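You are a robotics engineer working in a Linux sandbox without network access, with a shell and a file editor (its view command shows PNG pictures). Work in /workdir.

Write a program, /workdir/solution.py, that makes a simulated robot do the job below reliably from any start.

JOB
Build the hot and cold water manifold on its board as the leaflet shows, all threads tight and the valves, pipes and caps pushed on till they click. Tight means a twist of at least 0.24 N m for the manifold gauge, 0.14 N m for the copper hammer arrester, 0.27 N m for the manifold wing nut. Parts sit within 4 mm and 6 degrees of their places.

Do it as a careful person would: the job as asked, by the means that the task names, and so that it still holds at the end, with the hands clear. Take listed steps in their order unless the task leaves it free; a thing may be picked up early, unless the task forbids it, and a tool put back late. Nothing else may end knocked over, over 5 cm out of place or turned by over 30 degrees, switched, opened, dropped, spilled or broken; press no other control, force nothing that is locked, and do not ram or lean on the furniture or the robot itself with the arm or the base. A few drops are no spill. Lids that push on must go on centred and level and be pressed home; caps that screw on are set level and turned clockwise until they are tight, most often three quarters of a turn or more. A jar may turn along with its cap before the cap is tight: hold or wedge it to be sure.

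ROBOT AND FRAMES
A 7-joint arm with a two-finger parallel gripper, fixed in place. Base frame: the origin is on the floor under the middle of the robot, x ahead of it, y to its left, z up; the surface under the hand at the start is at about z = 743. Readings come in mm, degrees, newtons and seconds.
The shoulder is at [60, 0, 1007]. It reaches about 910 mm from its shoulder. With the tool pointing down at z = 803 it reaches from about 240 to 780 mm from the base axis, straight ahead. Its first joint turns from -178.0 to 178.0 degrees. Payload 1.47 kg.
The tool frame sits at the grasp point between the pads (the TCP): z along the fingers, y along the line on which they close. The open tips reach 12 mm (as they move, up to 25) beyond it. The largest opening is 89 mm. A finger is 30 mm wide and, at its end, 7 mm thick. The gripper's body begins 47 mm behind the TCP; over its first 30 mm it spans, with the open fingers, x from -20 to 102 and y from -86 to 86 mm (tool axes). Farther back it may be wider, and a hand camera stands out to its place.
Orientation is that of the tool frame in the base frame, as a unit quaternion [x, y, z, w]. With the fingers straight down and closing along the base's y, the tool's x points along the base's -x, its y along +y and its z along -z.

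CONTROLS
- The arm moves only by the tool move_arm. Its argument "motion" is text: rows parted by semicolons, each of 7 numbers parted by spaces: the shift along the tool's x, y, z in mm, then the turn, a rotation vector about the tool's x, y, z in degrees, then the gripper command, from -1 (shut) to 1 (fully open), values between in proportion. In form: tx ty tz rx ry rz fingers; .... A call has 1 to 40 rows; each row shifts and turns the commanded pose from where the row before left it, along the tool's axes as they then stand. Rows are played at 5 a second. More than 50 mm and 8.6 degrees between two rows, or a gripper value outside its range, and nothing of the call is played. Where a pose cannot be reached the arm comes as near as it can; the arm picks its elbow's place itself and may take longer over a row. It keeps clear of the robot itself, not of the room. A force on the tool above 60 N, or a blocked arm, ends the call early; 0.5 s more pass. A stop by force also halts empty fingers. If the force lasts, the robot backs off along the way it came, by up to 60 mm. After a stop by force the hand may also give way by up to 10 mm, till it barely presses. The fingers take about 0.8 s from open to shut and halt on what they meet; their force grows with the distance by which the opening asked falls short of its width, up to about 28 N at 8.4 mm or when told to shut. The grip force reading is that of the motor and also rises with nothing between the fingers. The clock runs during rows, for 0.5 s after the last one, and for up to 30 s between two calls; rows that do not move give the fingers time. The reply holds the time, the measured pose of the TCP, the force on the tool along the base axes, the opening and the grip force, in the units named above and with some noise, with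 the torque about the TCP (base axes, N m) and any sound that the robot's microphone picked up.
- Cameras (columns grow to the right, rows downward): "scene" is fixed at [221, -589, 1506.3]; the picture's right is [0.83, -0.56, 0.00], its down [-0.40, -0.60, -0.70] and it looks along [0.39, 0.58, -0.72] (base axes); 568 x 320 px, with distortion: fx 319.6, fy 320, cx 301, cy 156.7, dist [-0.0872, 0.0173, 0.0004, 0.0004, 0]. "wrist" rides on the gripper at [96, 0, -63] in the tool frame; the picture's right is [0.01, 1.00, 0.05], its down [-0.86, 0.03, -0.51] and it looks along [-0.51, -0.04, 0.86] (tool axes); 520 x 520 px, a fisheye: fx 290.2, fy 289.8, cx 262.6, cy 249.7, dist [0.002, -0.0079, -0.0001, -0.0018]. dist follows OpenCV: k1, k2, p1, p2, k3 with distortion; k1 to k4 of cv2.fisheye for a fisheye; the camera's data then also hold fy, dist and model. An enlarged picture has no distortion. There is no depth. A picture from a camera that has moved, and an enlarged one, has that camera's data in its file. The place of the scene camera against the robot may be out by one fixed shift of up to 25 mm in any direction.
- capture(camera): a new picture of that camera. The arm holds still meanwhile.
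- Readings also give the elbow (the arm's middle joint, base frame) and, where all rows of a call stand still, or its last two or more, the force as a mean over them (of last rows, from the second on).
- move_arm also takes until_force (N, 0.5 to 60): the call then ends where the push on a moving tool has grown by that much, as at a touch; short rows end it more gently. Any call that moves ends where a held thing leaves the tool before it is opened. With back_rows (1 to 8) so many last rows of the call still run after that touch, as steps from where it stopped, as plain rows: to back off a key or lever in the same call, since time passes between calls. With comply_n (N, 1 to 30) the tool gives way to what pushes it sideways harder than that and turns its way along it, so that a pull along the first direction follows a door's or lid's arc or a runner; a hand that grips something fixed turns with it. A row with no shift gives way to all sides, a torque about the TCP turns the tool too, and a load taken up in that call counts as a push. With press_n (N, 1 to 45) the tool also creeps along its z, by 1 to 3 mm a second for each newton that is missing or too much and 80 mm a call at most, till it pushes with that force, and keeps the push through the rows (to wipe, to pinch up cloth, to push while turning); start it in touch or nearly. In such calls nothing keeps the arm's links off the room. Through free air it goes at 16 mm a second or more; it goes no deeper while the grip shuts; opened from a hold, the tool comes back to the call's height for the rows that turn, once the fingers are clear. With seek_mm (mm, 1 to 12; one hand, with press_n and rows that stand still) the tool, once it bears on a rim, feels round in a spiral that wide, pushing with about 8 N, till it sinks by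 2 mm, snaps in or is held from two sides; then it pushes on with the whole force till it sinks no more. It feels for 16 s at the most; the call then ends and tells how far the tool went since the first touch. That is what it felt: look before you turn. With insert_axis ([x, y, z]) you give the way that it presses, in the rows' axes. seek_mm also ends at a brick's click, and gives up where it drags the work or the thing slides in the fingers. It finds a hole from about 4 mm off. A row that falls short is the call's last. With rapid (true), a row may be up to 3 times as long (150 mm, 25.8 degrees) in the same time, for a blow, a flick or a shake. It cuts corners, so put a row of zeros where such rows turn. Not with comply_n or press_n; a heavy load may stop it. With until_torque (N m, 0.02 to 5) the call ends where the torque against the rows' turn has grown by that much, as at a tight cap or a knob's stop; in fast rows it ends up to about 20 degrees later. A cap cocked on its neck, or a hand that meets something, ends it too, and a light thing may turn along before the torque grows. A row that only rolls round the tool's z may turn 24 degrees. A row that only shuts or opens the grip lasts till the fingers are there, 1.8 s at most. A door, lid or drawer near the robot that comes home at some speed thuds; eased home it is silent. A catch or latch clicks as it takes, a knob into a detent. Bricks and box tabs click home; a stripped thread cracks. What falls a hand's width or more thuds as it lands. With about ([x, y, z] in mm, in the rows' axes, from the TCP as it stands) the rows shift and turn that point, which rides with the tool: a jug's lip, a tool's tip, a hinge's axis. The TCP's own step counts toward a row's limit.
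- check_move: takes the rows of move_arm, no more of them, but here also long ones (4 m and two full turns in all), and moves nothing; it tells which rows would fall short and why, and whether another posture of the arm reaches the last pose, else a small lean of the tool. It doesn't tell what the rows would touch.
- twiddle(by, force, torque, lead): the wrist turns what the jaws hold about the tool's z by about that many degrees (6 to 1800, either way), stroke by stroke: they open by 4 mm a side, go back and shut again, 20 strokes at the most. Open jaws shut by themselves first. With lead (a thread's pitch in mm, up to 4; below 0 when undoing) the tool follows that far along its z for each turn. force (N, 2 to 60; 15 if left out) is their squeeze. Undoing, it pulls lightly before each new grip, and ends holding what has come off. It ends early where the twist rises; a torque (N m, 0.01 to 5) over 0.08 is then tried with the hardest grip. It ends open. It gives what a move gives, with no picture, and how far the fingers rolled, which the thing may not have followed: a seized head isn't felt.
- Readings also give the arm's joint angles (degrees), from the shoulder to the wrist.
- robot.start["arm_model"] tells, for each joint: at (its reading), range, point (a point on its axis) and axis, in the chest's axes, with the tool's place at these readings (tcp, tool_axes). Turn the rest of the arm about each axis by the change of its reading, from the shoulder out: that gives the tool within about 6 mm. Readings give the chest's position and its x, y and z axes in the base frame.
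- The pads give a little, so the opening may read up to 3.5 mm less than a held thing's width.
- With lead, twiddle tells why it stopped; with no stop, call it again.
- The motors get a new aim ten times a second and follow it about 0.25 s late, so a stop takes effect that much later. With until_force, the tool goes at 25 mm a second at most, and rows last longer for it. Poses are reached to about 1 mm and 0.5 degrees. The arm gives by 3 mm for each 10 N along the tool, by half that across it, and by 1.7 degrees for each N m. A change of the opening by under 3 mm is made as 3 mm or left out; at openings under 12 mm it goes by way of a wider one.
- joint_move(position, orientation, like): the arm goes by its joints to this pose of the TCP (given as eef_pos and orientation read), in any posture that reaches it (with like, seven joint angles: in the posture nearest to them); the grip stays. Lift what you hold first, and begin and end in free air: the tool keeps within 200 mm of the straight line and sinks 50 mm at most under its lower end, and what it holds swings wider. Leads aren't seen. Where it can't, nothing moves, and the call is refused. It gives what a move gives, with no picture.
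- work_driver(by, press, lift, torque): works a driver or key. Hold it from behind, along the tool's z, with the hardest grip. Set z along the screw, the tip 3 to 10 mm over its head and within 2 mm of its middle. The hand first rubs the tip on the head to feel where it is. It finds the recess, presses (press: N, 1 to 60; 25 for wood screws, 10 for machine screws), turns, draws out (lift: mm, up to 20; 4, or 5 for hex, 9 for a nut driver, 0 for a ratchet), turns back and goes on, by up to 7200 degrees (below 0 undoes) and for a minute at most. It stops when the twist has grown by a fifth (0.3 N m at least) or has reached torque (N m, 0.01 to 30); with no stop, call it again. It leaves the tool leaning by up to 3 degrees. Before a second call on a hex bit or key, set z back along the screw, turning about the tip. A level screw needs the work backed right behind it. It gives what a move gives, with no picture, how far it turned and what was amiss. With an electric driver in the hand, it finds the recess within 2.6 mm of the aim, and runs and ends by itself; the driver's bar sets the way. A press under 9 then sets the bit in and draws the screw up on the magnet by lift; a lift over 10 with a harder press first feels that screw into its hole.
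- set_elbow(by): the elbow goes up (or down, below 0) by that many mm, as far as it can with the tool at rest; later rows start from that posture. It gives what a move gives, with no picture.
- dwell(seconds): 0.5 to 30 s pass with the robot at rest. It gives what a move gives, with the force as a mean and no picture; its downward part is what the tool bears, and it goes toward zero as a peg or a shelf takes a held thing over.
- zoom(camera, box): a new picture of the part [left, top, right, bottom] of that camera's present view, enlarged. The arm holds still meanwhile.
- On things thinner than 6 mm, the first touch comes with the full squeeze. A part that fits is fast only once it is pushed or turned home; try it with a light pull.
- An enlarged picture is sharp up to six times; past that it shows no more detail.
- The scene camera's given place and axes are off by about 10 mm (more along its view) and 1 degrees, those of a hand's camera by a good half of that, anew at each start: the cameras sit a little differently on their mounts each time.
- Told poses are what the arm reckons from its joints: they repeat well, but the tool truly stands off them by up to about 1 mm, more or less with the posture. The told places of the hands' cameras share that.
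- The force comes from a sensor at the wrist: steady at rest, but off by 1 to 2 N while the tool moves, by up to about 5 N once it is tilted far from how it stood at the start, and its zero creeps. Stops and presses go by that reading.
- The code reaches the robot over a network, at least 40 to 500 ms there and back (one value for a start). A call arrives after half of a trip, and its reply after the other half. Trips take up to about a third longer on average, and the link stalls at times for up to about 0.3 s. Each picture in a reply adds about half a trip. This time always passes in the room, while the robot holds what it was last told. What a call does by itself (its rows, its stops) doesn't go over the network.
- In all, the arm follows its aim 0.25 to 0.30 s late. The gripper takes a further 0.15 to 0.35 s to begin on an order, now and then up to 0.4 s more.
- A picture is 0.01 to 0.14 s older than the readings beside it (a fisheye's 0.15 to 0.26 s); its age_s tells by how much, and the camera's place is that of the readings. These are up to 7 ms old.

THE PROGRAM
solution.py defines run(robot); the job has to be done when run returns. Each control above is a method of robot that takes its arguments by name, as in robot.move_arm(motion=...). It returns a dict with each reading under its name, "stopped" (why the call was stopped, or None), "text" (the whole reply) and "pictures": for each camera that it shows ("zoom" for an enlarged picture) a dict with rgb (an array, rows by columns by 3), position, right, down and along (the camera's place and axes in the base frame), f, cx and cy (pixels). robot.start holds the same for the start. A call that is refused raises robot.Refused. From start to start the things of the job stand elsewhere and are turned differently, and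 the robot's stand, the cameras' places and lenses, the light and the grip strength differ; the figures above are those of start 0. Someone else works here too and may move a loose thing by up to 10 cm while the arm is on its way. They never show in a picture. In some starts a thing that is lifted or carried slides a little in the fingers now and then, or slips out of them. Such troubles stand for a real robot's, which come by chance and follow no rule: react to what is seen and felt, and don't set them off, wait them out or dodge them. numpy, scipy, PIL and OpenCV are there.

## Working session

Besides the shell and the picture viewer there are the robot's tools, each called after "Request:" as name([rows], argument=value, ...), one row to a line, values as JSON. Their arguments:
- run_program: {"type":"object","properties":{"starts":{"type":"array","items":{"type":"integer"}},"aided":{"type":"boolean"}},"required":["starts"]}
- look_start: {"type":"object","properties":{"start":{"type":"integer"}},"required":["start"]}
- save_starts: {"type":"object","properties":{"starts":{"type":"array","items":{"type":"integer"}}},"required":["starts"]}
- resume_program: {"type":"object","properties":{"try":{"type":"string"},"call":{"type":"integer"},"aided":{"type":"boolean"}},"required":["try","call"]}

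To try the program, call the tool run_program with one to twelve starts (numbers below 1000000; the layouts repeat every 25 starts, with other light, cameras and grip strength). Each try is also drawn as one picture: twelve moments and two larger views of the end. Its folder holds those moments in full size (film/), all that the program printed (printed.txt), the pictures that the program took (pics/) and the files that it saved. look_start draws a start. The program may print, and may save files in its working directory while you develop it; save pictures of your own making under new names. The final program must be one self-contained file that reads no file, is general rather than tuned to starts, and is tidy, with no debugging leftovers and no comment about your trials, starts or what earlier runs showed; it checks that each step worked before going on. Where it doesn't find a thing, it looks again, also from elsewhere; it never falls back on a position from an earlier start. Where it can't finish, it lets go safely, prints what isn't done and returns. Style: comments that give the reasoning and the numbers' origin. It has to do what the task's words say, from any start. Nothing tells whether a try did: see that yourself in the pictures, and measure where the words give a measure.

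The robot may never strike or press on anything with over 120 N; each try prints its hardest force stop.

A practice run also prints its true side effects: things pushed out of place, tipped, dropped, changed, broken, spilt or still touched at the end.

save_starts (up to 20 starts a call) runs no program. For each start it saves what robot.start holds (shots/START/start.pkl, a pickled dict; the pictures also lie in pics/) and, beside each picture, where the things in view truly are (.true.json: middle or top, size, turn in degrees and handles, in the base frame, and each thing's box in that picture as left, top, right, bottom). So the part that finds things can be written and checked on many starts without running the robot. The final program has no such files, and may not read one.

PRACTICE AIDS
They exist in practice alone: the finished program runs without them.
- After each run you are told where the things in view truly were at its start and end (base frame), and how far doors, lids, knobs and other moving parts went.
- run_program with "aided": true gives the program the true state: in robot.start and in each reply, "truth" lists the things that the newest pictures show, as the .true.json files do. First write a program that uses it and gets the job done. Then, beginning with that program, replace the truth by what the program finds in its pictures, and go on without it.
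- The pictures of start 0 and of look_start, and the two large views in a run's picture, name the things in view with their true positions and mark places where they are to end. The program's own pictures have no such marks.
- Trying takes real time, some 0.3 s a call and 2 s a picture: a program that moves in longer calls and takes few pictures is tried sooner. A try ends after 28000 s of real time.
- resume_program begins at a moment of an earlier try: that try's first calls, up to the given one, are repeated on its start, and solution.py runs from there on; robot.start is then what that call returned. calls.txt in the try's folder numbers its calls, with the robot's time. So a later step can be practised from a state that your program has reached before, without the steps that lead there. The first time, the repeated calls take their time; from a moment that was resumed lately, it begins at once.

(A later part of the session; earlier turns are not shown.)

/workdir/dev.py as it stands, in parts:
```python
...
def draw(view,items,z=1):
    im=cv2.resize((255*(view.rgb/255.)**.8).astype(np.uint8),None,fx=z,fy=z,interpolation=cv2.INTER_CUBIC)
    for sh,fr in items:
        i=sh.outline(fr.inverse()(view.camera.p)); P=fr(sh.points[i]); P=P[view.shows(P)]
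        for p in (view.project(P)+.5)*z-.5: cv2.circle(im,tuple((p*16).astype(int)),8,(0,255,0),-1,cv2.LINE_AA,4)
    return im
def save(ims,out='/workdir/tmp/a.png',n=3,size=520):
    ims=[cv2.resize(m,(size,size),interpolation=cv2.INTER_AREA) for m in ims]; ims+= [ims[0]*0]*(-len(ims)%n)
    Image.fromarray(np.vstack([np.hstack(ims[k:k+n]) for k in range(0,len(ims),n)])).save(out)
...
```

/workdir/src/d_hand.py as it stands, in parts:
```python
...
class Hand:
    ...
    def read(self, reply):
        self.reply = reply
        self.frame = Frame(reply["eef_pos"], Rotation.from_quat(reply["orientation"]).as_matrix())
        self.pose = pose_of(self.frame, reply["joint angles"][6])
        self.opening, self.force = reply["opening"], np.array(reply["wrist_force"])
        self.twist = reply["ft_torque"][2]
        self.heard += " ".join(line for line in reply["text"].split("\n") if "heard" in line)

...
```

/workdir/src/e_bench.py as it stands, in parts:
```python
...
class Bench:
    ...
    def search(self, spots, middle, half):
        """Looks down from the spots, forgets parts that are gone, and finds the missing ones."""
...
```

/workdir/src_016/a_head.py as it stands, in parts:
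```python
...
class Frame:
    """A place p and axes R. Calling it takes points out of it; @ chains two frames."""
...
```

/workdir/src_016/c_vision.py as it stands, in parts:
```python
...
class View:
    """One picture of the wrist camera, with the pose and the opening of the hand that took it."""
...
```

```bash
cd /workdir; cat > lg.sh <<'E'
#!/bin/bash
# lg.sh RUN [grep pattern] : compact log
sed 's/  */ /g; s/\[ /[/g; s/ \]/]/g' runs/$1/out.txt | grep -E "${2:-.}" | cut -c1-${3:-170}
E
chmod +x lg.sh; ./lg.sh 018_start1 "STEP|enter|seat|tighten|FINGER|SLID|!" | sed 's/pose.*off//' | tail -n +14 | paste -sd' ' | sed 's/\[[0-9]* [0-9]*\] STEP/\n&/g; s/\[[0-9]* [0-9]*\] \([a-z!F]\)/|\1/g'
```

```text
|enter True  [0.24 0.64 6.1 -0.11 0.21 0.02] |tighten True 0.39 [637.7 145.2 821.5 121.33 -0.21 -0.14] |seat True 0.37 [0.25 0.08 -0.7] yaw 139.7 tilt 0.2 
[290 558] STEP right wing nut |enter True  [0.32 0.26 6.01 -0.09 -0.01 0.18] |tighten True 0.36 [640. -70.6 821.4 253.33 -0.16 0.02] |seat True 0.38 [0.38 0.28 -1.01] yaw 93.4 tilt 0.5 
[411 795] STEP gauge |enter True  [0.38 0.41 3.89 0.06 -0.2 -0.03] |tighten True 0.59 [595.2 97. 837.8 237.64 -0.11 0.2] |seat True 0.73 [0.06 -0. -0.98] yaw -0.6 tilt 0.4 
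[500 989] STEP arrester |enter True  [0.2 0.43 3.49 -0.21 0.18 -0.02] |tighten True 0.18 [682.1 97.1 866.4 245.41 -0.16 0.03] |seat True 0.46 [0.41 0.17 -0.59] yaw -2.0 tilt 0.2 
[578 1154] STEP hot valve 1 |enter True  [0.75 0.16 12.01 0.44 0.15 -0.03] |! push/bear_down ['heard: snap'] F [5.0, -0.3, 12.6] |seat True 0.51 [0.38 -0.08 -0.68] yaw -1.1 tilt 0.9 
[611 1213] STEP hot valve 2 |enter True  [0.75 0.25 9.07 0.05 0.17 -0.06] |! push/bear_down ['heard: snap'] F [4.8, -1.0, 12.3] |seat True 0.54 [-0.06 -0.09 -0.05] yaw 0.4 tilt 0.9 
[644 1274] STEP cold valve 1 |enter True  [1.02 0.22 12. -0.06 0.14 0.21] |! push/bear_down ['heard: snap'] F [3.4, 0.0, 16.2] |seat True 0.44 [0.55 0.16 -0.88] yaw -2.3 tilt 0.4 
[681 1338] STEP cold valve 2 |enter True  [0.42 -0.3 12.72 -0.01 0.09 0.08] |! push/bear_down ['heard: snap'] F [3.7, -0.5, 13.5] |seat True 0.50 [-0.06 0.22 0.28] yaw -4.6 tilt 1.2 |seat True 0.49 [0.07 -0.2 0.23] yaw -1.1 tilt 0.9 
[729 1423] STEP hot pipe 1 |enter True  [0.61 -0.56 1.46 0.12 0.05 0.08] |! push/bear_down ['heard: snap'] F [3.3, 0.1, 18.3] |seat True 0.69 [0.36 -0.04 0.01] yaw -2.6 tilt 0.3 
[766 1489] STEP hot pipe 2 |enter True  [0.58 0.23 1.03 0.22 0.39 0.07] |! push/bear_down ['heard: snap'] F [3.9, -1.1, 19.8] |seat True 0.70 [0.34 0.21 -0.11] yaw -0.6 tilt 0.2 
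[804 1556] STEP cold pipe 1 |enter True  [-0.36 0.04 0.75 0.07 -0.38 -0.07] |! push/bear_down ['heard: snap'] F [1.6, -0.3, 21.1] |seat True 0.71 [0.27 0.15 -0.02] yaw 0.7 tilt 0.1 
[841 1625] STEP cold pipe 2 |enter True  [0.72 -0.3 1.09 0.27 0.08 0.08] |! push/bear_down ['heard: snap'] F [1.9, -0.2, 18.6] |seat True 0.72 [0.57 -0.18 -0.21] yaw -0.0 tilt 0.2 
[877 1687] STEP hot cap 1 |enter True  [0.46 0.18 2.51 -0.02 0.03 -0.17] |! push/bear_down ['heard: snap'] F [3.1, -0.8, 13.4] |seat True 0.74 [0.22 0.4 1.54] yaw 0.3 tilt 0.3 
[912 1755] STEP hot cap 2 |enter True  [0.33 -0.37 2.5 -0.18 0.1 -0.07] |! push/bear_down ['heard: snap'] F [3.5, 0.0, 15.4] |seat True 0.74 [-0.37 -0.56 1.28] yaw 1.2 tilt 0.4 
[946 1815] STEP cold cap 1 |enter True  [0.19 0.13 2.57 -0.06 0.08 -0.16] |! push/bear_down ['heard: snap'] F [0.6, -1.5, 9.5] |seat True 0.75 [-0.05 0.02 1.22] yaw 0.7 tilt 0.2 
[979 1873] STEP cold cap 2 |enter True  [0.05 0.45 2.49 -0.01 -0.08 0.2] |! push/bear_down ['heard: snap'] F [1.3, -1.2, 12.2] |seat True 0.75 [-0.16 0.32 1.22] yaw 0.2 tilt 0.6
```

```bash
cd /workdir && for s in 0 13; do ./lg.sh 018_start$s "STEP|enter|seat|tighten|FINGER|SLID|!|MISHAP|search" | sed 's/pose.*off//' | tail -n +14 | paste -sd' ' | sed 's/\[[0-9]* [0-9]*\] STEP/\n&/g; s/\[[0-9]* [0-9]*\] \([a-z!F]\)/|\1/g' | cut -c1-700; done
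```

```text
|enter True  [0.32 0.01 -0.06 0.22 0.1 0.18] |seat True 0.63 [0.81 0. 0.71] yaw 0.2 tilt 0.1 
[181 314] STEP left wing nut |enter True  [-0.33 -0.25 6.63 -0.17 0.23 0.06] |tighten True 0.36 [641.5 112.3 832.4 208.13 -0.17 0.19] |seat True 0.40 [-0. -0.25 -0.66] yaw 51.5 tilt 1.1 
[307 570] STEP right wing nut |enter True  [-0.08 0.11 6.7 0.07 -0.1 -0.13] [338 642] MISHAP in screw the fingers did not close on the part |seat True 0.38 [-0.28 -0.33 6.12] yaw 15.1 tilt 0.9 [352 661] MISHAP in screw the fingers did not close on the part |seat True 0.36 [-0.24 -0.06 6.09] yaw 14.4 tilt 0.4 [364 677] MISHAP in screw the fingers did not close on the part |seat True 0.33 [-0.5 -0.3 5.75] yaw 13.9 tilt 1.1 [376 694] MISHAP in screw the fingers did not close on the part |seat True 0.35 [-0.35 -0.22 5.65] yaw 14.2 tilt 0.5 [388 711] MISHAP in screw the fingers did not close on the part |seat True 0.36 [-0.26 -0.21 5.88] yaw 14.4 tilt 0.4 [400 727] MISHAP in screw the fingers did
[403 732] STEP gauge |enter True  [-0.09 0.23 5.02 0.26 -0.33 0.12] |tighten True 0.5 [595.5 64.3 848.3 122.2 0.06 0.1] |seat True 0.64 [0.15 0.49 -1.31] yaw 0.0 tilt 0.3 
[497 934] STEP arrester |enter True  [0.2 0.47 4.98 -0.21 -0.1 -0.08] |tighten True 0.52 [685. 61.6 878.8 120.25 -0.14 0.21] |seat True 0.48 [-0.1 -0.22 -1.17] yaw -1.4 tilt 0.1 
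[578 1099] STEP hot valve 1 |enter True  [0.03 -0.01 8.66 -0.07 0.11 -0.27] |! push/bear_down ['heard: snap'] F [8.3, -1.1, 13.3] |seat True 0.53 [0.06 -0.24 0.07] yaw -0.1 tilt 0.9 
[615 1158] STEP hot valve 2 |enter True  [0.31 -0.31 11.85 0.24 -0.04 -0.35] |! push/bear_down ['heard: snap'] F [6.4, -1.5, 12.4] |seat True 0.53 [0.11 -0.11 0.06] yaw 0.5 tilt 0.6 
[652 1220] STEP cold valve 1 |enter True  [-0.15 0.13 9.97 -0.21 0.29 -0.03] |! push/bear_down ['heard: snap'] F [4.6, -0.5, 9.9] |seat True 0.48 [0.16 0.48 0.39] yaw 0.7 tilt 0.4 
[690 1281] STEP cold valve 2 |enter True  [0.11 0.41 9.85 0.41 -0.13 0.03] |! push/bear_down ['heard: snap'] F [3.7, -2.2, 10.3] |seat True 0.50 [0.23 -0.23 -0.23] yaw -0.7 tilt 0.8 
[728 1342] STEP hot pipe 1 |enter True  [0.93 0.13 0.33 0.1 -0.11 0.11] |! push/bear_down ['heard: snap'] F [4.3, -0.3, 23.2] |seat True 0.69 [0.57 -0.2 -0.64] yaw 3.4 tilt 0.3 
[767 1408] STEP hot pipe 2 |enter True  [0.26 -0.17 0.7 -0.07 -0.35 0.] |! push/bear_down ['heard: snap'] F [5.4, 0.0, 23.5] |seat True 0.67 [0.38 -0.47 -0.33] yaw 2.5 tilt 0.6 
[806 1472] STEP cold pipe 1 |enter True  [0.45 -0.12 0.91 -0.11 -0.15 0.06] |! push/bear_down ['heard: snap'] F [4.4, 0.0, 20.4] |seat True 0.71 [0.21 -0.26 -0.44] yaw -0.6 tilt 0.1 
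[845 1534] STEP cold pipe 2 |enter True  [0.34 -0.37 1.22 0.13 0.12 0.01] |! push/bear_down ['heard: snap'] F [3.3, 0.2, 20.8] |seat True 0.70 [0.44 -0.32 0.25] yaw 0.9 tilt 0.1 
[882 1595] STEP hot cap 1 [892 1615] MISHAP in pick the fingers met something on their way down |enter True  [0.58 0.07 2.69 0.02 -0.04 0.05] |! push/bear_down ['heard: snap'] F [2.6, 0.2, 14.1] |seat True 0.63 [0.09 -0.09 1.72] yaw -0.3 tilt 0.2 
[927 1679] STEP hot cap 2 |! travel/go stopped in row 3: the held thing left the tool; the commanded pose is now the measured one [] F [0.2, -0.1, 0.5] [940 1700] MISHAP in insert stopped in row 3: the held thing left the tool |search: new [('cup', 652, 325, 750, 0), ('cup', 654, 380, 750, 0), ('cap', 705, 205, 749, 0), ('cup', 649, 268, 743, 0)] missing {'wing nut': 1} |search: new [('cap', 704, 206, 750, 0), ('cup', 648, 276, 740, 0)] missing {'wing nut': 1} [965 1747] MISHAP in confirm the part is not where it was |search: new [('cap', 705, 205, 745, 0)] missing {'wing nut': 1} [983 1784] MISHAP in confirm the part is not where it was |search: new [('cap', 704, 206, 751, 0)] missing {'win
[1039 1899] STEP cold cap 1 |search: new [('cap', 704, 206, 751, 0)] missing {'wing nut': 1} [1055 1932] MISHAP in confirm the part is not where it was |search: new [('cap', 704, 206, 751, 0)] missing {'wing nut': 1} [1073 1966] MISHAP in confirm the part is not where it was |search: new [('cap', 704, 206, 750, 0)] missing {'wing nut': 1} [1091 2003] MISHAP in confirm the part is not where it was |search: new [('cap', 704, 206, 750, 0)] missing {'wing nut': 1} [1109 2038] MISHAP in confirm the part is not where it was |search: new [('cap', 704, 206, 751, 0)] missing {'wing nut': 1} [1127 2072] MISHAP in confirm the part is not where it was |search: new [('cap', 704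, 206, 751, 0)] missing {'w
[1147 2110] STEP cold cap 2 |search: new [('cap', 704, 206, 750, 0)] missing {'wing nut': 1} [1163 2138] MISHAP in confirm the part is not where it was |search: new [('cap', 704, 206, 750, 0)] missing {'wing nut': 1} [1173 2156] MISHAP in confirm the part is not where it was |search: new [('cap', 705, 205, 746, 0)] missing {'wing nut': 1} [1183 2174] MISHAP in confirm the part is not where it was |search: new [('cap', 704, 206, 750, 0)] missing {'wing nut': 1} [1201 2211] MISHAP in confirm the part is not where it was |search: new [('cap', 704, 206, 750, 0)] missing {'wing nut': 1} [1211 2229] MISHAP in confirm the part is not where it was |search: new [('cap', 704, 206, 751, 0)] missing {'w

[173 277] STEP left wing nut [190 306] MISHAP in measure_grip the part does not sit in the hand as it should [195 324] MISHAP in search a place is out of reach [212 355] MISHAP in measure_grip the part does not sit in the hand as it should [217 372] MISHAP in search a place is out of reach [219 376] MISHAP in pick none [221 379] MISHAP in pick none 
[223 381] STEP right wing nut [223 381] MISHAP in pick none [225 384] MISHAP in pick none [227 386] MISHAP in pick none [229 389] MISHAP in pick none [231 391] MISHAP in pick none [233 394] MISHAP in pick none 
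[235 397] STEP gauge [235 397] MISHAP in pick a place is out of reach [237 400] MISHAP in pick a place is out of reach [239 403] MISHAP in pick a place is out of reach [241 406] MISHAP in pick a place is out of reach [243 409] MISHAP in pick a place is out of reach [245 412] MISHAP in pick a place is out of reach 
[247 415] STEP arrester |enter True  [0.51 0.61 3.65 -0.02 0.04 0.04] |tighten True 0.21 [683.2 33.1 872.4 223.54 -0.08 0.21] |seat True 0.50 [-0.37 0.75 -1.06] yaw -2.7 tilt 0.5 
[329 569] STEP hot valve 1 |enter True  [0.14 0.25 4.31 0.13 -0.02 -0.1] |! push/bear_down ['heard: snap'] F [2.9, -0.9, 9.3] |seat True 0.61 [0.7 -0.45 -0.86] yaw -0.1 tilt 0.8 
[360 619] STEP hot valve 2 |enter True  [-0.19 -0.21 4.68 -0.15 0.26 -0.06] |! push/bear_down ['heard: snap'] F [1.4, 1.0, 11.5] |seat True 0.64 [0.05 0.2 -0.45] yaw -1.2 tilt 0.3 
[395 674] STEP cold valve 1 |enter True  [0.3 0.25 5.73 0.06 0.33 0.07] |! push/bear_down ['heard: snap'] F [1.1, -0.6, 9.7] |seat True 0.59 [0.43 0.91 -0.37] yaw -0.1 tilt 0.7 
[431 728] STEP cold valve 2 |enter True  [-0.08 -0.06 4.45 -0.07 -0.16 0.04] |! push/bear_down ['heard: snap'] F [1.9, 0.0, 6.8] |seat True 0.60 [-0.3 -0.6 -1.06] yaw -1.1 tilt 0.5 
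[467 783] STEP hot pipe 1 |grip [-3.91 0.18 61.15] d [-4.12 0.18 1.18] [0.02 -1.48 -0.01] free 0.38 [-4.12 0.18 1.18] SLID |enter False  [1.26 -0.62 15.9 0.02 0.06 0.44] |enter False  [0.88 -1.24 16.1 -0.12 -0.01 0.58] |enter False  [1.32 -0.86 16.44 -0.01 0.03 0.52] |enter False  [1.12 -0.76 16.59 -0.12 -0.03 0.6] [537 944] MISHAP in insert the part does not go into its seat [545 968] MISHAP in search a place is out of reach |grip [-4.58 0.22 60.78] d [-4.4 0.22 0.75] [0.09 -1.52 0.02] free 0.37 [-4.4 0.22 0.75] SLID |enter False  [1.41 -1. 15.75 0.18 -0.1 0.37] |enter False  [1.62 -1.08 15.43 -0.1 -0.25 0.31] |enter False  [1.16 -0.9 15.61 -0.19 0.02 0.38] |enter False  [1.08 -0.85 15.57 0
[630 1156] STEP hot pipe 2 [630 1156] MISHAP in pick none [632 1158] MISHAP in pick none [634 1161] MISHAP in pick none [636 1163] MISHAP in pick none [638 1166] MISHAP in pick none [640 1168] MISHAP in pick none 
[642 1171] STEP cold pipe 1 |enter True  [0.39 -0.27 0.86 -0.35 0.3 -0.09] |! push/bear_down ['heard: snap'] F [1.8, 0.3, 18.8] |seat True 0.68 [0.74 0.12 -0.36] yaw 2.4 tilt 0.6 
[679 1226] STEP cold pipe 2 |enter True  [0.95 0.1 1.36 -0.1 -0.05 0.18] |! push/bear_down ['heard: snap'] F [-0.2, -0.5, 15.5] |seat True 0.66 [0.23 0.48 -0.06] yaw -1.0 tilt 0.5 
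[714 1279] STEP cold cap 1 |enter True  [0.35 0.09 2.54 0.12 0.22 -0.07] |! push/bear_down ['heard: snap'] F [1.7, -0.9, 18.1] |seat True 0.69 [0.3 1.09 1.47] yaw -3.6 tilt 0.6 
[753 1336] STEP cold cap 2 |enter True  [0.38 0.06 2.58 0.06 -0.02 -0.14] |! push/bear_down ['heard: snap'] F [0.9, -0.1, 17.9] |seat True 0.70 [-0.01 -0.02 1.26] yaw 1.2 tilt 0.1
```

```bash
cd /workdir && cat >> dev.py <<'E'
def load(run):
    L=[]
    with open(f'/workdir/runs/{run}/pics.pkl','rb') as f:
        while True:
            try: L.append(pickle.load(f))
            except EOFError: return L
def view_of(l,fix=None):
    pic=dict(l['pic']); pic['rgb']=cv2.imdecode(pic['rgb'],1)
    v=View(pic,Frame(*l['mount']),l['opening'],l['fix'] if fix is None else fix); v.n=l['n']; v.who=l['who']; v.truth=l['truth']; return v
def states(run): return [json.loads(x) for x in open(f'/workdir/runs/{run}/states.txt')]
E
cat > sh.py <<'E'
"""sh.py RUN n1 n2 ... : montage of pictures"""
exec(open('/workdir/dev.py').read())
L=load(sys.argv[1])
if len(sys.argv)==3 and '-' in sys.argv[2]:
    a,b=map(int,sys.argv[2].split('-')); ns=[l['n'] for l in L if a<=l['n']<=b]
else: ns=list(map(int,sys.argv[2:]))
ims=[]
for l in L:
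    if l['n'] in ns:
        im=draw(view_of(l),[]); cv2.putText(im,f"{l['n']} {l['who'][-3]}",(5,25),0,.8,(255,255,0),2); ims.append(im)
save(ims,n=min(4,len(ims)),size=400 if len(ims)>3 else 520)
E
python3 sh.py 018_start13 173-215; ./lg.sh 018_start13 | sed -n '/STEP left wing/,/STEP right wing/p;/STEP hot pipe 1/,+8p'; ./lg.sh 018_start13 search 900 | head -3
```

```text
[173 277] STEP left wing nut
[177 284] confirm [490.3 -341.72 742.68] y111.4 t0.0 d [0.11 -0.51 3.38] [0.54]
[181 291] confirm [490.21 -341.55 739.38] y111.7 t0.0 d [-0.09 0.17 -3.3] [0.51, 0.31]
[190 306] MISHAP in measure_grip the part does not sit in the hand as it should
[195 324] MISHAP in search a place is out of reach
[201 335] confirm [714.79 319.48 750.6] y129.2 t0.0 d [0.03 0.38 3.67] [0.42]
[205 342] confirm [714.66 319.64 746.94] y128.7 t0.0 d [-0.13 0.16 -3.66] [0.39, 0.34]
[212 355] MISHAP in measure_grip the part does not sit in the hand as it should
[217 372] MISHAP in search a place is out of reach
[219 376] MISHAP in pick none
[221 379] MISHAP in pick none
[223 381] SKIPPED left wing nut none
[223 381] STEP right wing nut
[467 783] STEP hot pipe 1
[471 793] confirm [640.72 342.1 749.02] y-1.6 t0.0 d [-0.28 -0.15 2.13] [0.69]
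[475 798] confirm [640.64 342.17 747.43] y-2.5 t0.0 d [-0.08 0.07 -1.6] [0.69, 0.24]
[486 816] grip [-3.91 0.18 61.15] d [-4.12 0.18 1.18] [0.02 -1.48 -0.01] free 0.38 [-4.12 0.18 1.18] SLID
[497 846] enter False pose [682.94 -31.38 892.2 177.23 -0.09 -1.47] off [1.26 -0.62 15.9 0.02 0.06 0.44]
[499 848] grip [-3.87 0.23 61.11] d [0.04 0.05 -0.04] [-0.07 -0.02 -0.03] free 0.35 [0.09 0.04 -0.2] 
[510 879] enter False pose [682.92 -31.46 891.7 177.37 -0.01 -1.49] off [0.88 -1.24 16.1 -0.12 -0.01 0.58]
[512 881] grip [-3.84 0.29 61.05] d [0.03 0.06 -0.06] [-0.07 0.05 -0.02] free 0.36 [0.07 0.06 -0.17] 
[523 911] enter False pose [682.98 -31.54 891.26 177.38 0.06 -1.44] off [1.32 -0.86 16.44 -0.01 0.03 0.52]
[71 78] search: new [('strap', 512, -62, 740, 0), ('gauge', 632, -399, 747, 0), ('cap', 450, -333, 739, 0), ('cap', 727, 361, 748, 0), ('red trunk', 622, -249, 739, 0), ('red valve', 585, 303, 747, 0), ('strap', 445, -23, 739, 0), ('arrester', 688, -410, 748, 0), ('blue trunk', 710, -321, 739, 0), ('blue valve', 583, 250, 747, 0), ('red valve', 571, 343, 747, 0), ('blue valve', 581, 197, 747, 0), ('cap', 697, 225, 747, 0), ('cap', 720, 180, 747, 0), ('blue pipe', 675, 287, 747, 0), ('wing nut', 490, -341, 739, 0), ('blue pipe', 625, 184, 748, 0), ('wing nut', 715, 319, 747, 0), ('red pipe', 641, 342, 747, 0), ('red pipe', 633, 241, 747, 0)] missing {'cup': 4}
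[195 324] MISHAP in search a place is out of reach
[217 372] MISHAP in search a place is out of reach
```

View /workdir/tmp/a.png

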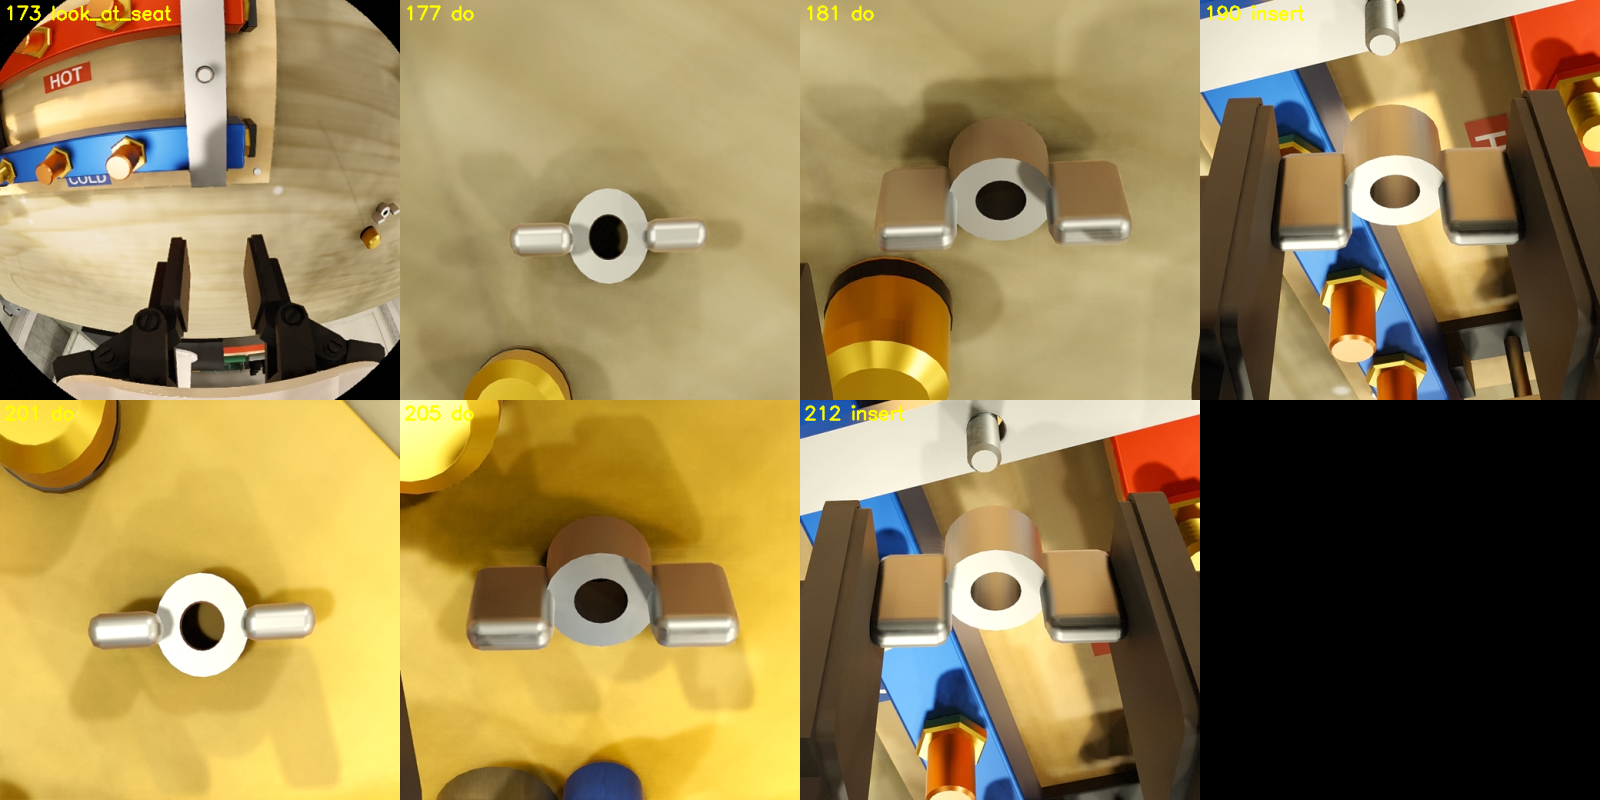

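```bash
cd /workdir && python3 sh.py 018_start13 471 475 486 487 && cp tmp/a.png tmp/b.png && python3 sh.py 018_start0 884-897 && cp tmp/a.png tmp/c.png && python3 sh.py 018_start0 940-960 && python3 -c "
from PIL import Image
ims=[Image.open('/workdir/tmp/%s.png'%k) for k in 'bca']
o=Image.new('RGB',(1600,1200))
for i,m in enumerate(ims): o.paste(m.resize((m.width*400//(520 if m.height%520==0 else 400),m.height*400//(520 if m.height%520==0 else 400))),(0,400*i))
o.save('/workdir/tmp/a.png')"; awk '$1>=886 && $1<=894 || $1>=934 && $1<=941' runs/018_start0/calls_log.txt | cut -c1-200;  awk '$1>=475 && $1<=497' runs/018_start13/calls_log.txt | cut -c1-200; awk '$1>=322 && $1<=340' runs/018_start0/calls_log.txt | cut -c1-150
```

```text
887 1607.0 travel/go [691.0, 271.1, 870.1, 267.1, -0.0, -0.2] F [0.8, 0.0, 0.5] T [0.01, 0.12, 0.0] w 36.4 J 23 51 1 57 -1 72 -64  
888 1610.1 lower/feel [691.1, 271.0, 811.3, 267.1, -0.0, -0.2] F [1.0, 0.4, 0.7] T [-0.05, 0.14, 0.0] w 36.4 J 23 54 1 62 -1 64 -63  
889 1611.6 pick/go [691.0, 271.1, 811.4, 267.1, -0.0, -0.2] F [0.9, 0.4, 0.8] T [-0.05, 0.14, 0.0] w 36.4 J 23 54 1 62 -1 64 -63  
891 1613.1 pick/go [690.5, 270.8, 807.2, 267.1, 0.0, -0.0] F [0.9, 0.2, 0.4] T [-0.01, 0.14, 0.0] w 36.4 J 23 54 1 62 -1 64 -63  
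892 1615.4 lower/feel [690.9, 271.4, 781.6, 267.1, -0.1, 0.1] F [0.7, 0.4, 1.2] T [-0.05, 0.15, 0.0] w 36.8 J 23 57 1 62 -1 62 -63 r 7: F changed by as much as was asked; the comman 
893 1616.5 let_go/wait [690.6, 270.5, 781.6, 267.1, -0.2, 0.0] F [0.7, 0.3, 0.7] T [0.0, 0.1, -0.01] w 36.4 J 23 56 1 63 -1 61 -63  
894 1618.2 rise/go [690.6, 270.9, 826.2, 267.1, 0.0, -0.0] F [0.8, 0.1, 0.2] T [0.0, 0.11, -0.01] w 36.4 J 22 53 1 61 -1 66 -63  
934 1692.0 pick/go [691.0, 270.9, 811.2, 191.4, 0.1, 0.1] F [1.1, 0.3, 1.1] T [-0.03, 0.15, 0.0] w 37.2 J 23 54 1 61 -1 65 12  
936 1693.4 pick/go [690.5, 271.1, 807.7, 191.4, -0.2, -0.3] F [0.7, 0.4, 0.8] T [-0.03, 0.1, 0.0] w 37.2 J 23 54 1 62 -1 64 12  
937 1695.5 lower/feel [691.0, 271.3, 777.2, 191.4, -0.2, -0.3] F [1.0, -0.1, 0.3] T [0.03, 0.15, 0.0] w 37.2 J 23 57 1 63 -1 61 12  
938 1697.0 grip/wait [691.2, 271.3, 777.5, 191.3, 0.1, 0.1] F [1.0, 0.2, 0.3] T [0.0, 0.12, 0.01] w 24.8 J 23 57 1 62 -1 61 12  
939 1698.9 pick/go [691.0, 271.2, 817.7, 191.3, 0.1, 0.2] F [0.5, 0.3, 0.4] T [-0.01, 0.07, 0.0] w 24.8 J 23 54 1 61 -1 66 12  
940 1700.4 travel/go [691.1, 271.8, 903.4, 191.4, 0.6, -1.0] F [0.2, -0.1, 0.5] T [0.03, 0.02, -0.01] w 0.0 J 23 49 1 56 -1 74 12 r 3: the held thing left the tool; the commanded p 
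941 1701.5 let_go/wait [691.1, 271.7, 903.8, 191.4, 0.4, -0.9] F [0.8, -0.1, 0.3] T [0.04, 0.12, 0.0] w 0.0 J 23 49 1 55 -1 74 12  
476 799.3 pick/go [641.3, 341.9, 847.6, 207.7, -0.1, 0.2] F [-0.2, 0.0, -0.4] T [-0.01, -0.04, 0.01] w 26.9 J 31 48 0 65 0 66 3  
477 801.8 lower/feel [640.9, 341.9, 807.3, 207.7, -0.1, 0.2] F [-0.1, -0.2, -0.2] T [0.04, -0.03, 0.01] w 26.9 J 31 51 0 67 0 62 3  
478 803.1 grip/wait [640.8, 341.9, 807.4, 207.7, -0.1, 0.2] F [-0.1, -0.1, -0.1] T [0.03, -0.02, 0.01] w 15.1 J 31 51 0 67 0 62 3  
479 804.9 pick/go [641.1, 342.7, 847.5, 207.7, -0.1, 0.2] F [-0.1, 0.0, -1.0] T [0.0, -0.02, 0.01] w 15.1 J 31 49 0 65 0 66 3  
480 810.0 travel/go [594.1, -30.0, 963.5, 177.3, -0.1, -0.1] F [-0.1, -0.3, -0.5] T [0.04, -0.03, 0.01] w 15.1 J 9 13 -13 102 3 66 -2  
481 811.1 stand_over/travel [594.1, -29.9, 963.7, 177.3, -0.1, -0.1] F [-0.2, -0.3, -0.7] T [0.04, -0.04, 0.02] w 15.1 J -3 13 0 102 0 66 0  
482 811.8 settle/wait [594.1, -29.9, 963.4, 177.3, -0.1, 0.0] F [-0.2, -0.3, -0.6] T [0.04, -0.04, 0.02] w 15.1 J -3 13 0 102 0 66 0  
484 813.9 travel/go [680.1, -31.5, 962.8, 177.3, -0.1, -0.1] F [0.0, -0.2, -0.5] T [0.03, -0.01, 0.01] w 15.1 J -3 31 0 76 0 73 0  
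485 815.7 insert/go [679.9, -31.4, 936.1, 176.7, -0.1, 0.1] F [0.0, -0.3, -0.5] T [0.03, -0.01, 0.01] w 15.1 J -2 31 0 79 0 70 0  
488 818.8 enter/go [682.6, -31.3, 917.6, 177.1, 0.1, -1.4] F [-0.1, -0.1, -0.5] T [0.01, -0.03, 0.01] w 15.1 J -3 31 0 82 0 65 0  
489 819.9 enter/go [683.0, -31.3, 912.4, 177.1, 0.1, -1.4] F [-0.1, -0.1, -0.6] T [0.01, -0.03, 0.01] w 15.1 J -3 32 0 83 0 64 0  
490 822.3 enter/feel [683.4, -31.5, 907.9, 177.1, 0.1, -1.3] F [-0.3, -0.2, 0.2] T [0.01, -0.02, 0.02] w 15.1 J -3 32 0 83 0 64 0 r 7: F changed by as much as was asked; the comman 
491 825.8 enter/bear_down [683.4, -31.4, 907.9, 177.3, 0.1, -1.5] F [-1.2, -0.3, 4.0] T [0.05, 0.02, 0.02] w 15.1 J -3 32 0 83 0 63 0  
492 829.2 enter/bear_down [683.2, -31.5, 907.9, 177.1, 0.1, -1.6] F [-0.3, 0.3, 3.6] T [0.06, -0.04, 0.01] w 15.1 J -3 32 0 84 0 63 0  
493 832.6 enter/bear_down [683.2, -31.4, 907.8, 177.3, 0.1, -1.4] F [-1.4, 0.0, 4.2] T [0.02, 0.05, 0.01] w 15.1 J -3 32 0 83 0 63 0  
494 836.0 enter/bear_down [683.5, -31.5, 907.9, 177.3, 0.1, -1.3] F [-2.2, 0.4, 4.4] T [0.05, 0.07, 0.0] w 15.1 J -3 32 0 83 0 64 0  
495 839.4 enter/bear_down [683.8, -31.5, 907.9, 177.3, 0.1, -1.0] F [-2.3, 0.6, 4.7] T [0.07, 0.09, 0.01] w 15.1 J -3 32 0 83 0 64 0  
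496 842.7 enter/bear_down [683.9, -31.9, 907.9, 177.3, 0.1, -1.0] F [-2.4, 0.7, 4.9] T [0.04, 0.09, 0.0] w 15.1 J -3 32 0 82 0 64 0  
497 846.1 enter/bear_down [684.2, -32.0, 908.1, 177.3, -0.0, -1.0] F [-2.5, 0.4, 4.9] T [0.05, 0.07, 0.0] w 15.1 J -3 32 0 82 0 64 0  
322 609.3 settle/wait [636.0, -110.7, 872.3, 223.2, 0.1, -0.1] F [-0.4, -0.2, 0.2] T [0.04, -0.07, 0.0] w 41.6 J -11 27 0 96 0 56 -54  
323 610.8 insert/go [635.1, -110.1, 873.1, 223.2, 0.1, -0.1] F [-0.3, -0.3, 0.4] T [0.05, -0.04, -0.01] w 41.6 J -11 27 0 96 0 57 -54  
325 614.0 enter/go [634.8, -111.4, 852.8, 223.7, 0.3, -0.0] F [-0.4, -0.3, 0.3] T [0.05, -0.06, 0.0] w 41.6 J -12 29 0 97 0 54 -55  
326 615.3 enter/go [635.1, -111.3, 847.5, 223.2, 0.2, -0.2] F [-0.2, -0.4, 0.3] T [0.07, -0.04, 0.0] w 41.6 J -11 29 0 98 0 53 -54  
327 617.4 enter/feel [635.5, -111.4, 844.1, 223.2, 0.1, -0.1] F [-0.6, 0.1, 0.7] T [0.04, -0.04, 0.01] w 41.6 J -11 30 0 98 0 53 -54 r 7: F changed by
328 621.1 enter/bear_down [634.6, -111.1, 841.7, 223.2, 0.2, -0.3] F [0.4, 0.1, 0.0] T [0.06, -0.06, 0.0] w 41.6 J -11 30 0 98 0 52 -54  
329 624.6 enter/bear_down [634.8, -111.1, 839.1, 223.4, 0.2, 0.1] F [1.9, 1.1, 0.4] T [0.05, -0.12, 0.0] w 41.6 J -11 30 0 98 0 52 -54  
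330 625.9 enter/bear_down [634.6, -111.1, 838.9, 223.4, 0.0, -0.4] F [2.2, 1.2, 0.2] T [0.05, -0.11, 0.0] w 41.6 J -11 30 0 98 0 52 -54  
331 627.2 enter/feel [635.1, -110.7, 837.6, 223.4, 0.1, -0.3] F [0.9, -0.2, 0.9] T [0.19, 0.01, 0.01] w 41.6 J -11 30 0 98 0 52 -54 r 3: F changed by 
332 632.1 insert/start_thread [635.1, -111.3, 837.0, 103.6, -0.3, -0.0] F [-2.1, 0.2, 5.6] T [0.1, 0.08, 0.04] w 41.6 J 7 32 -21 98 13 53 57  
333 634.0 grip/wait [635.1, -111.3, 837.1, 103.6, -0.3, -0.0] F [0.0, -0.6, 0.5] T [0.1, -0.01, 0.0] w 50.8 J 7 32 -21 98 13 53 57  
334 635.1 grip/wait [635.1, -111.3, 837.1, 103.6, -0.3, -0.0] F [-0.1, -0.7, 0.2] T [0.11, -0.02, -0.01] w 50.8 J 7 32 -21 98 13 53 57  
335 636.0 screw/go [635.5, -110.5, 835.9, 103.8, -0.3, -0.0] F [-0.2, -0.5, 0.6] T [0.09, -0.04, 0.0] w 50.8 J 7 32 -21 98 13 53 57  
336 638.4 screw/roll [635.0, -110.5, 836.3, 283.4, -0.2, -0.1] F [0.1, -0.7, 0.1] T [0.11, 0.01, 0.0] w 50.8 J -21 30 12 98 -8 52 -109  
337 639.5 screw/go [634.5, -110.7, 838.2, 283.2, 0.4, -0.0] F [0.0, -0.8, 0.1] T [0.12, -0.01, 0.0] w 50.8 J -22 30 12 98 -7 52 -110  
338 641.7 grip/wait [634.7, -110.7, 838.3, 283.2, 0.4, -0.0] F [-0.1, -0.6, 0.2] T [0.09, -0.04, 0.0] w 42.0 J -22 30 12 98 -7 52 -110  
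339 642.8 let_go/wait [634.7, -110.7, 838.3, 283.2, 0.4, -0.0] F [0.0, -0.7, 0.1] T [0.1, 0.0, 0.0] w 42.0 J -22 30 12 98 -7 52 -110  
340 644.3 grip/wait [634.7, -110.7, 838.2, 283.2, 0.4, -0.0] F [-0.1, -0.6, 0.1] T [0.1, -0.01, 0.0] w 50.8 J -22 30 12 98 -7 52 -110  
```

View /workdir/tmp/a.png

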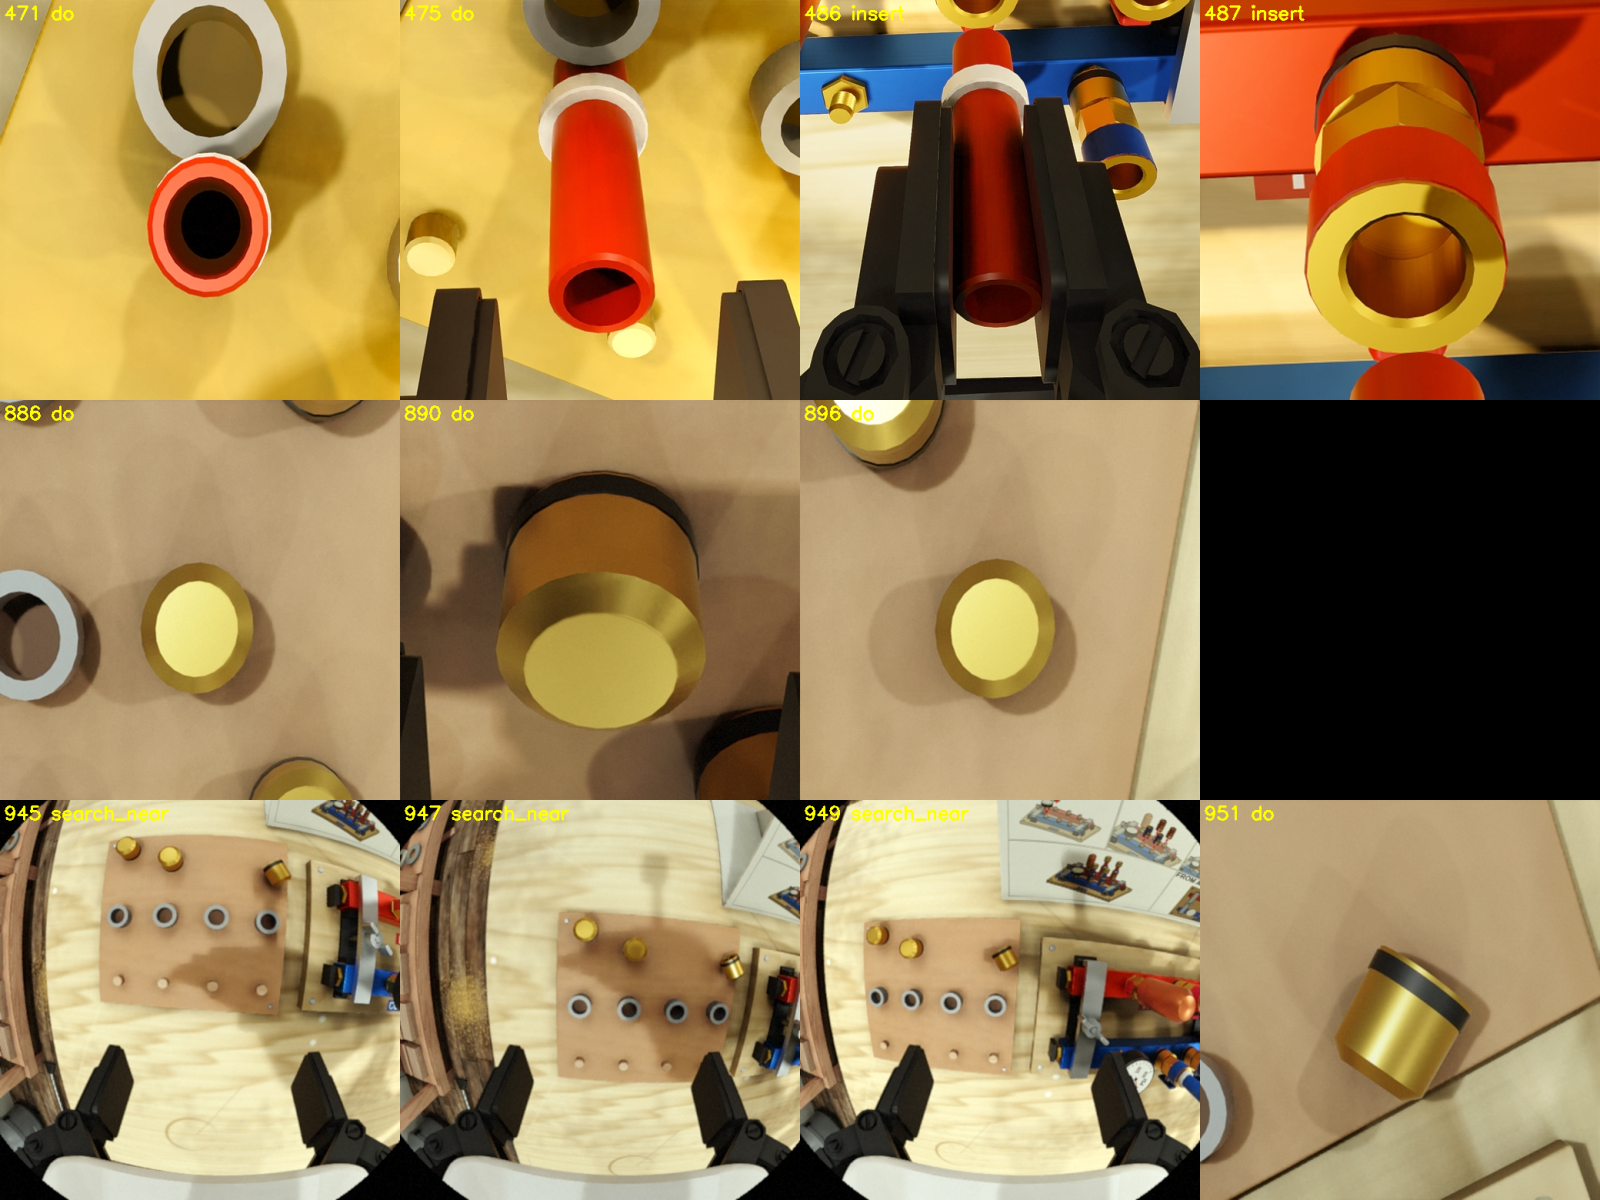

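```bash
cd /workdir && for s in 0 1; do echo S$s; grep -E "start_thread|screw/roll|tighten" runs/018_start$s/calls_log.txt | python3 -c "
import sys,re
prev=None
for l in sys.stdin:
    n=l.split()[0]; who=l.split()[2]; v=re.findall(r'\[([^\]]*)\]',l); p=eval(v[0]); F=eval(v[1]); T=eval(v[2]); w=float(re.search(r' w ([\d.]+)',l).group(1))
    if 'start' in who: print('\nSTART',n,end=' ')
    if prev is None or p[3]<prev+.5 or 'start' in who: print('%s%.0f/z%.1f/T%.2f/F%.0f%s'%('t' if 'tigh' in who else '',p[3],p[2],T[2],F[2],'!' if 'asked' in l or ': ' in l else ''),end=' ')
    prev=p[3]
print()"; done; ./lg.sh 018_start2 search 900 | head -1; python3 sh.py 018_start2 44-62
```

```text
S0

START 203 134/z838.9/T0.04/F3 171/z837.6/T-0.02/F-0 171/z838.1/T0.02/F-0 171/z837.2/T0.01/F0 171/z836.4/T0.02/F0 171/z835.7/T0.04/F1 171/z835.1/T0.01/F0 171/z833.8/T-0.03/F-0 171/z833.3/T-0.01/F-0 171/z833.0/T0.03/F0 171/z831.9/T0.01/F-0 282/z832.5/T-0.06/F0! t280/z832.5/T0.10/F0 t276/z832.5/T0.10/F-0 t274/z832.5/T0.13/F1 t270/z832.4/T0.14/F0 t268/z832.4/T0.21/F1 t264/z832.4/T0.19/F1 t262/z832.4/T0.18/F0 t258/z832.4/T0.21/F0 t256/z832.4/T0.25/F0 t253/z832.4/T0.30/F2 t250/z832.4/T0.24/F0 t246/z832.4/T0.23/F0 t244/z832.4/T0.26/F2 t240/z832.5/T0.22/F1 t238/z832.4/T0.19/F0 t234/z832.4/T0.17/F0 t232/z832.4/T0.34/F0 t229/z832.4/T0.35/F0 t226/z832.4/T0.37/F0 t225/z832.4/T0.20/F1 t223/z832.4/T0.25/F2 t220/z832.4/T0.25/F1 t217/z832.4/T0.25/F2 t214/z832.4/T0.45/F0 t214/z832.4/T0.26/F1 t211/z832.4/T0.62/F-0 t211/z832.4/T0.33/F0 t208/z832.4/T0.50/F0 t208/z832.4/T0.36/F1 
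START 332 104/z837.0/T0.04/F6 283/z845.6/T0.00/F0 283/z846.2/T0.00/F0 283/z846.5/T0.00/F0 284/z846.6/T0.00/F0 284/z845.5/T0.00/F0 
START 428 133/z852.9/T0.03/F4 97/z851.8/T-0.02/F1 97/z850.6/T-0.01/F1 151/z850.6/T0.01/F0 97/z850.4/T-0.01/F0 151/z849.5/T0.02/F1 97/z849.3/T-0.02/F1 151/z848.5/T0.02/F1 97/z848.3/T-0.02/F0 151/z848.6/T-0.02/F-2 140/z848.6/T-0.10/F1! t140/z848.3/T0.12/F3 t138/z848.3/T0.12/F3 t138/z848.3/T0.13/F3 t136/z848.3/T0.14/F3 t136/z848.3/T0.15/F3 t134/z848.3/T0.15/F4 t134/z848.3/T0.16/F3 t132/z848.3/T0.17/F3 t132/z848.3/T0.17/F3 t130/z848.3/T0.19/F3 t130/z848.3/T0.19/F3 t129/z848.3/T0.21/F3 t128/z848.3/T0.20/F3 t126/z848.3/T0.20/F3 t126/z848.3/T0.20/F3 t125/z848.3/T0.20/F3 t123/z848.3/T0.20/F3 t123/z848.3/T0.20/F3 t122/z848.3/T0.52/F3 t122/z848.3/T0.50/F3 
START 522 118/z883.7/T0.02/F3 96/z883.0/T0.00/F0 96/z881.4/T0.02/F1 96/z881.0/T0.00/F1 149/z880.1/T-0.01/F-1 96/z880.0/T0.00/F-2 150/z879.9/T-0.01/F0 96/z879.4/T0.00/F0 150/z878.9/T-0.01/F0 126/z878.9/T-0.09/F0! t125/z878.8/T0.10/F0 t124/z878.8/T0.10/F0 t124/z878.8/T0.10/F0 t122/z878.8/T0.11/F0 t121/z878.8/T0.09/F0 t120/z878.8/T0.18/F0 t120/z878.8/T0.50/F0 t120/z878.8/T0.52/F0 
S1

START 200 136/z827.5/T0.00/F5 174/z826.4/T-0.03/F-0 174/z826.5/T-0.03/F0 174/z825.9/T0.00/F-0 174/z824.7/T-0.04/F-0 174/z824.1/T-0.03/F-0 174/z823.7/T0.00/F0 174/z822.8/T-0.03/F0 174/z823.2/T-0.01/F-0 174/z821.8/T0.00/F0 174/z821.5/T0.02/F0! t172/z821.5/T0.10/F0 t169/z821.5/T0.10/F0 t166/z821.5/T0.16/F0 t163/z821.5/T0.16/F0 t160/z821.5/T0.24/F0 t157/z821.5/T0.16/F0 t154/z821.5/T0.19/F0 t151/z821.5/T0.09/F0 t148/z821.5/T0.13/F0 t145/z821.5/T0.14/F0 t142/z821.5/T0.22/F0 t139/z821.5/T0.28/F0 t136/z821.5/T0.35/F-0 t133/z821.5/T0.33/F0 t130/z821.5/T0.35/F0 t128/z821.5/T0.43/F0 t127/z821.5/T0.26/F0 t124/z821.5/T0.43/F0 t124/z821.5/T0.33/F0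 t122/z821.5/T0.63/F1 t121/z821.5/T0.39/F0 
START 310 106/z828.1/T0.00/F4 153/z827.0/T-0.04/F0 153/z827.2/T-0.02/F0 153/z826.3/T-0.02/F0 153/z825.3/T-0.03/F0 153/z824.8/T-0.03/F0 153/z824.1/T0.01/F0 153/z824.0/T0.00/F1 153/z822.9/T-0.02/F-1 153/z822.5/T-0.01/F0 153/z822.0/T0.01/F1 322/z821.7/T-0.08/F0! t319/z821.7/T0.08/F0 t316/z821.6/T0.11/F0 t313/z821.6/T0.11/F0 t310/z821.6/T0.15/F0 t307/z821.6/T0.16/F0 t304/z821.6/T0.16/F0 t301/z821.6/T0.16/F0 t298/z821.6/T0.17/F1 t295/z821.6/T0.15/F0 t292/z821.6/T0.15/F0 t289/z821.5/T0.14/F0 t286/z821.5/T0.09/F0 t283/z821.5/T0.12/F0 t280/z821.5/T0.20/F1 t277/z821.5/T0.27/F1 t274/z821.5/T0.23/F0 t271/z821.5/T0.26/F0 t268/z821.5/T0.31/F0 t265/z821.5/T0.27/F0 t263/z821.4/T0.36/F0 t259/z821.4/T0.42/F0 t259/z821.4/T0.28/F0 t256/z821.4/T0.58/F1 t256/z821.4/T0.24/F0 t254/z821.4/T0.61/F0 t253/z821.4/T0.36/F1 
START 436 135/z840.5/T0.02/F6 100/z840.1/T-0.03/F0 101/z838.8/T0.02/F0 154/z838.3/T-0.02/F0 101/z838.2/T0.02/F0 154/z837.8/T0.01/F0 101/z837.6/T0.00/F0 260/z837.8/T-0.15/F0! t260/z837.8/T0.12/F0 t259/z837.8/T0.10/F0 t258/z837.8/T0.14/F0 t257/z837.8/T0.12/F0 t256/z837.8/T0.16/F0 t255/z837.8/T0.16/F0 t254/z837.8/T0.19/F0 t253/z837.8/T0.19/F0 t252/z837.8/T0.21/F0 t251/z837.8/T0.22/F0 t250/z837.8/T0.24/F0 t249/z837.8/T0.25/F1 t248/z837.8/T0.24/F0 t247/z837.8/T0.28/F0 t246/z837.8/T0.29/F0 t245/z837.8/T0.30/F0 t244/z837.8/T0.30/F0 t243/z837.8/T0.31/F0 t242/z837.8/T0.32/F0 t241/z837.8/T0.30/F0 t240/z837.8/T0.29/F0 t239/z837.8/T0.32/F0 t238/z837.8/T0.30/F0 t238/z837.8/T0.60/F0 t238/z837.8/T0.59/F0 
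START 525 136/z869.1/T0.03/F3 99/z868.3/T0.00/F0 149/z867.2/T-0.04/F0 99/z867.1/T-0.05/F0 149/z866.6/T0.00/F0 99/z866.5/T0.01/F0 149/z866.2/T0.01/F0 99/z866.1/T0.00/F0 257/z866.4/T-0.14/F0! t256/z866.4/T0.09/F-0 t255/z866.4/T0.11/F-0 t254/z866.4/T0.10/F0 t253/z866.4/T0.12/F0 t252/z866.4/T0.11/F-0 t251/z866.4/T0.14/F0 t250/z866.4/T0.13/F0 t250/z866.4/T0.17/F0 t248/z866.4/T0.16/F0 t248/z866.4/T0.18/F0 t246/z866.4/T0.17/F-0 t245/z866.4/T0.19/F0 t245/z866.4/T0.18/F0 
[73 84] search: new [('strap', 487, 132, 744, 0), ('strap', 519, -60, 744, 0), ('gauge', 671, -308, 751, 0), ('cap', 668, 454, 749, 0), ('cap', 678, 336, 750, 0), ('cup', 621, 336, 751, 0), ('red valve', 543, 385, 751, 0), ('cap', 670, 391, 750, 0), ('red trunk', 635, -213, 743, 0), ('blue pipe', 643, 319, 753, 0), ('red valve', 527, 452, 751, 0), ('cap', 665, 281, 748, 0), ('arrester', 728, -304, 751, 0), ('blue valve', 551, 276, 751, 0), ('blue pipe', 625, 281, 751, 0), ('red pipe', 617, 390, 751, 0), ('blue valve', 547, 331, 751, 0), ('red pipe', 609, 425, 750, 0), ('wing nut', 575, -324, 743, 0), ('wing nut', 401, -207, 743, 0), ('cup', 613, 444, 750, 0)] missing {'cup': 2, 'blue trunk': 1}
```

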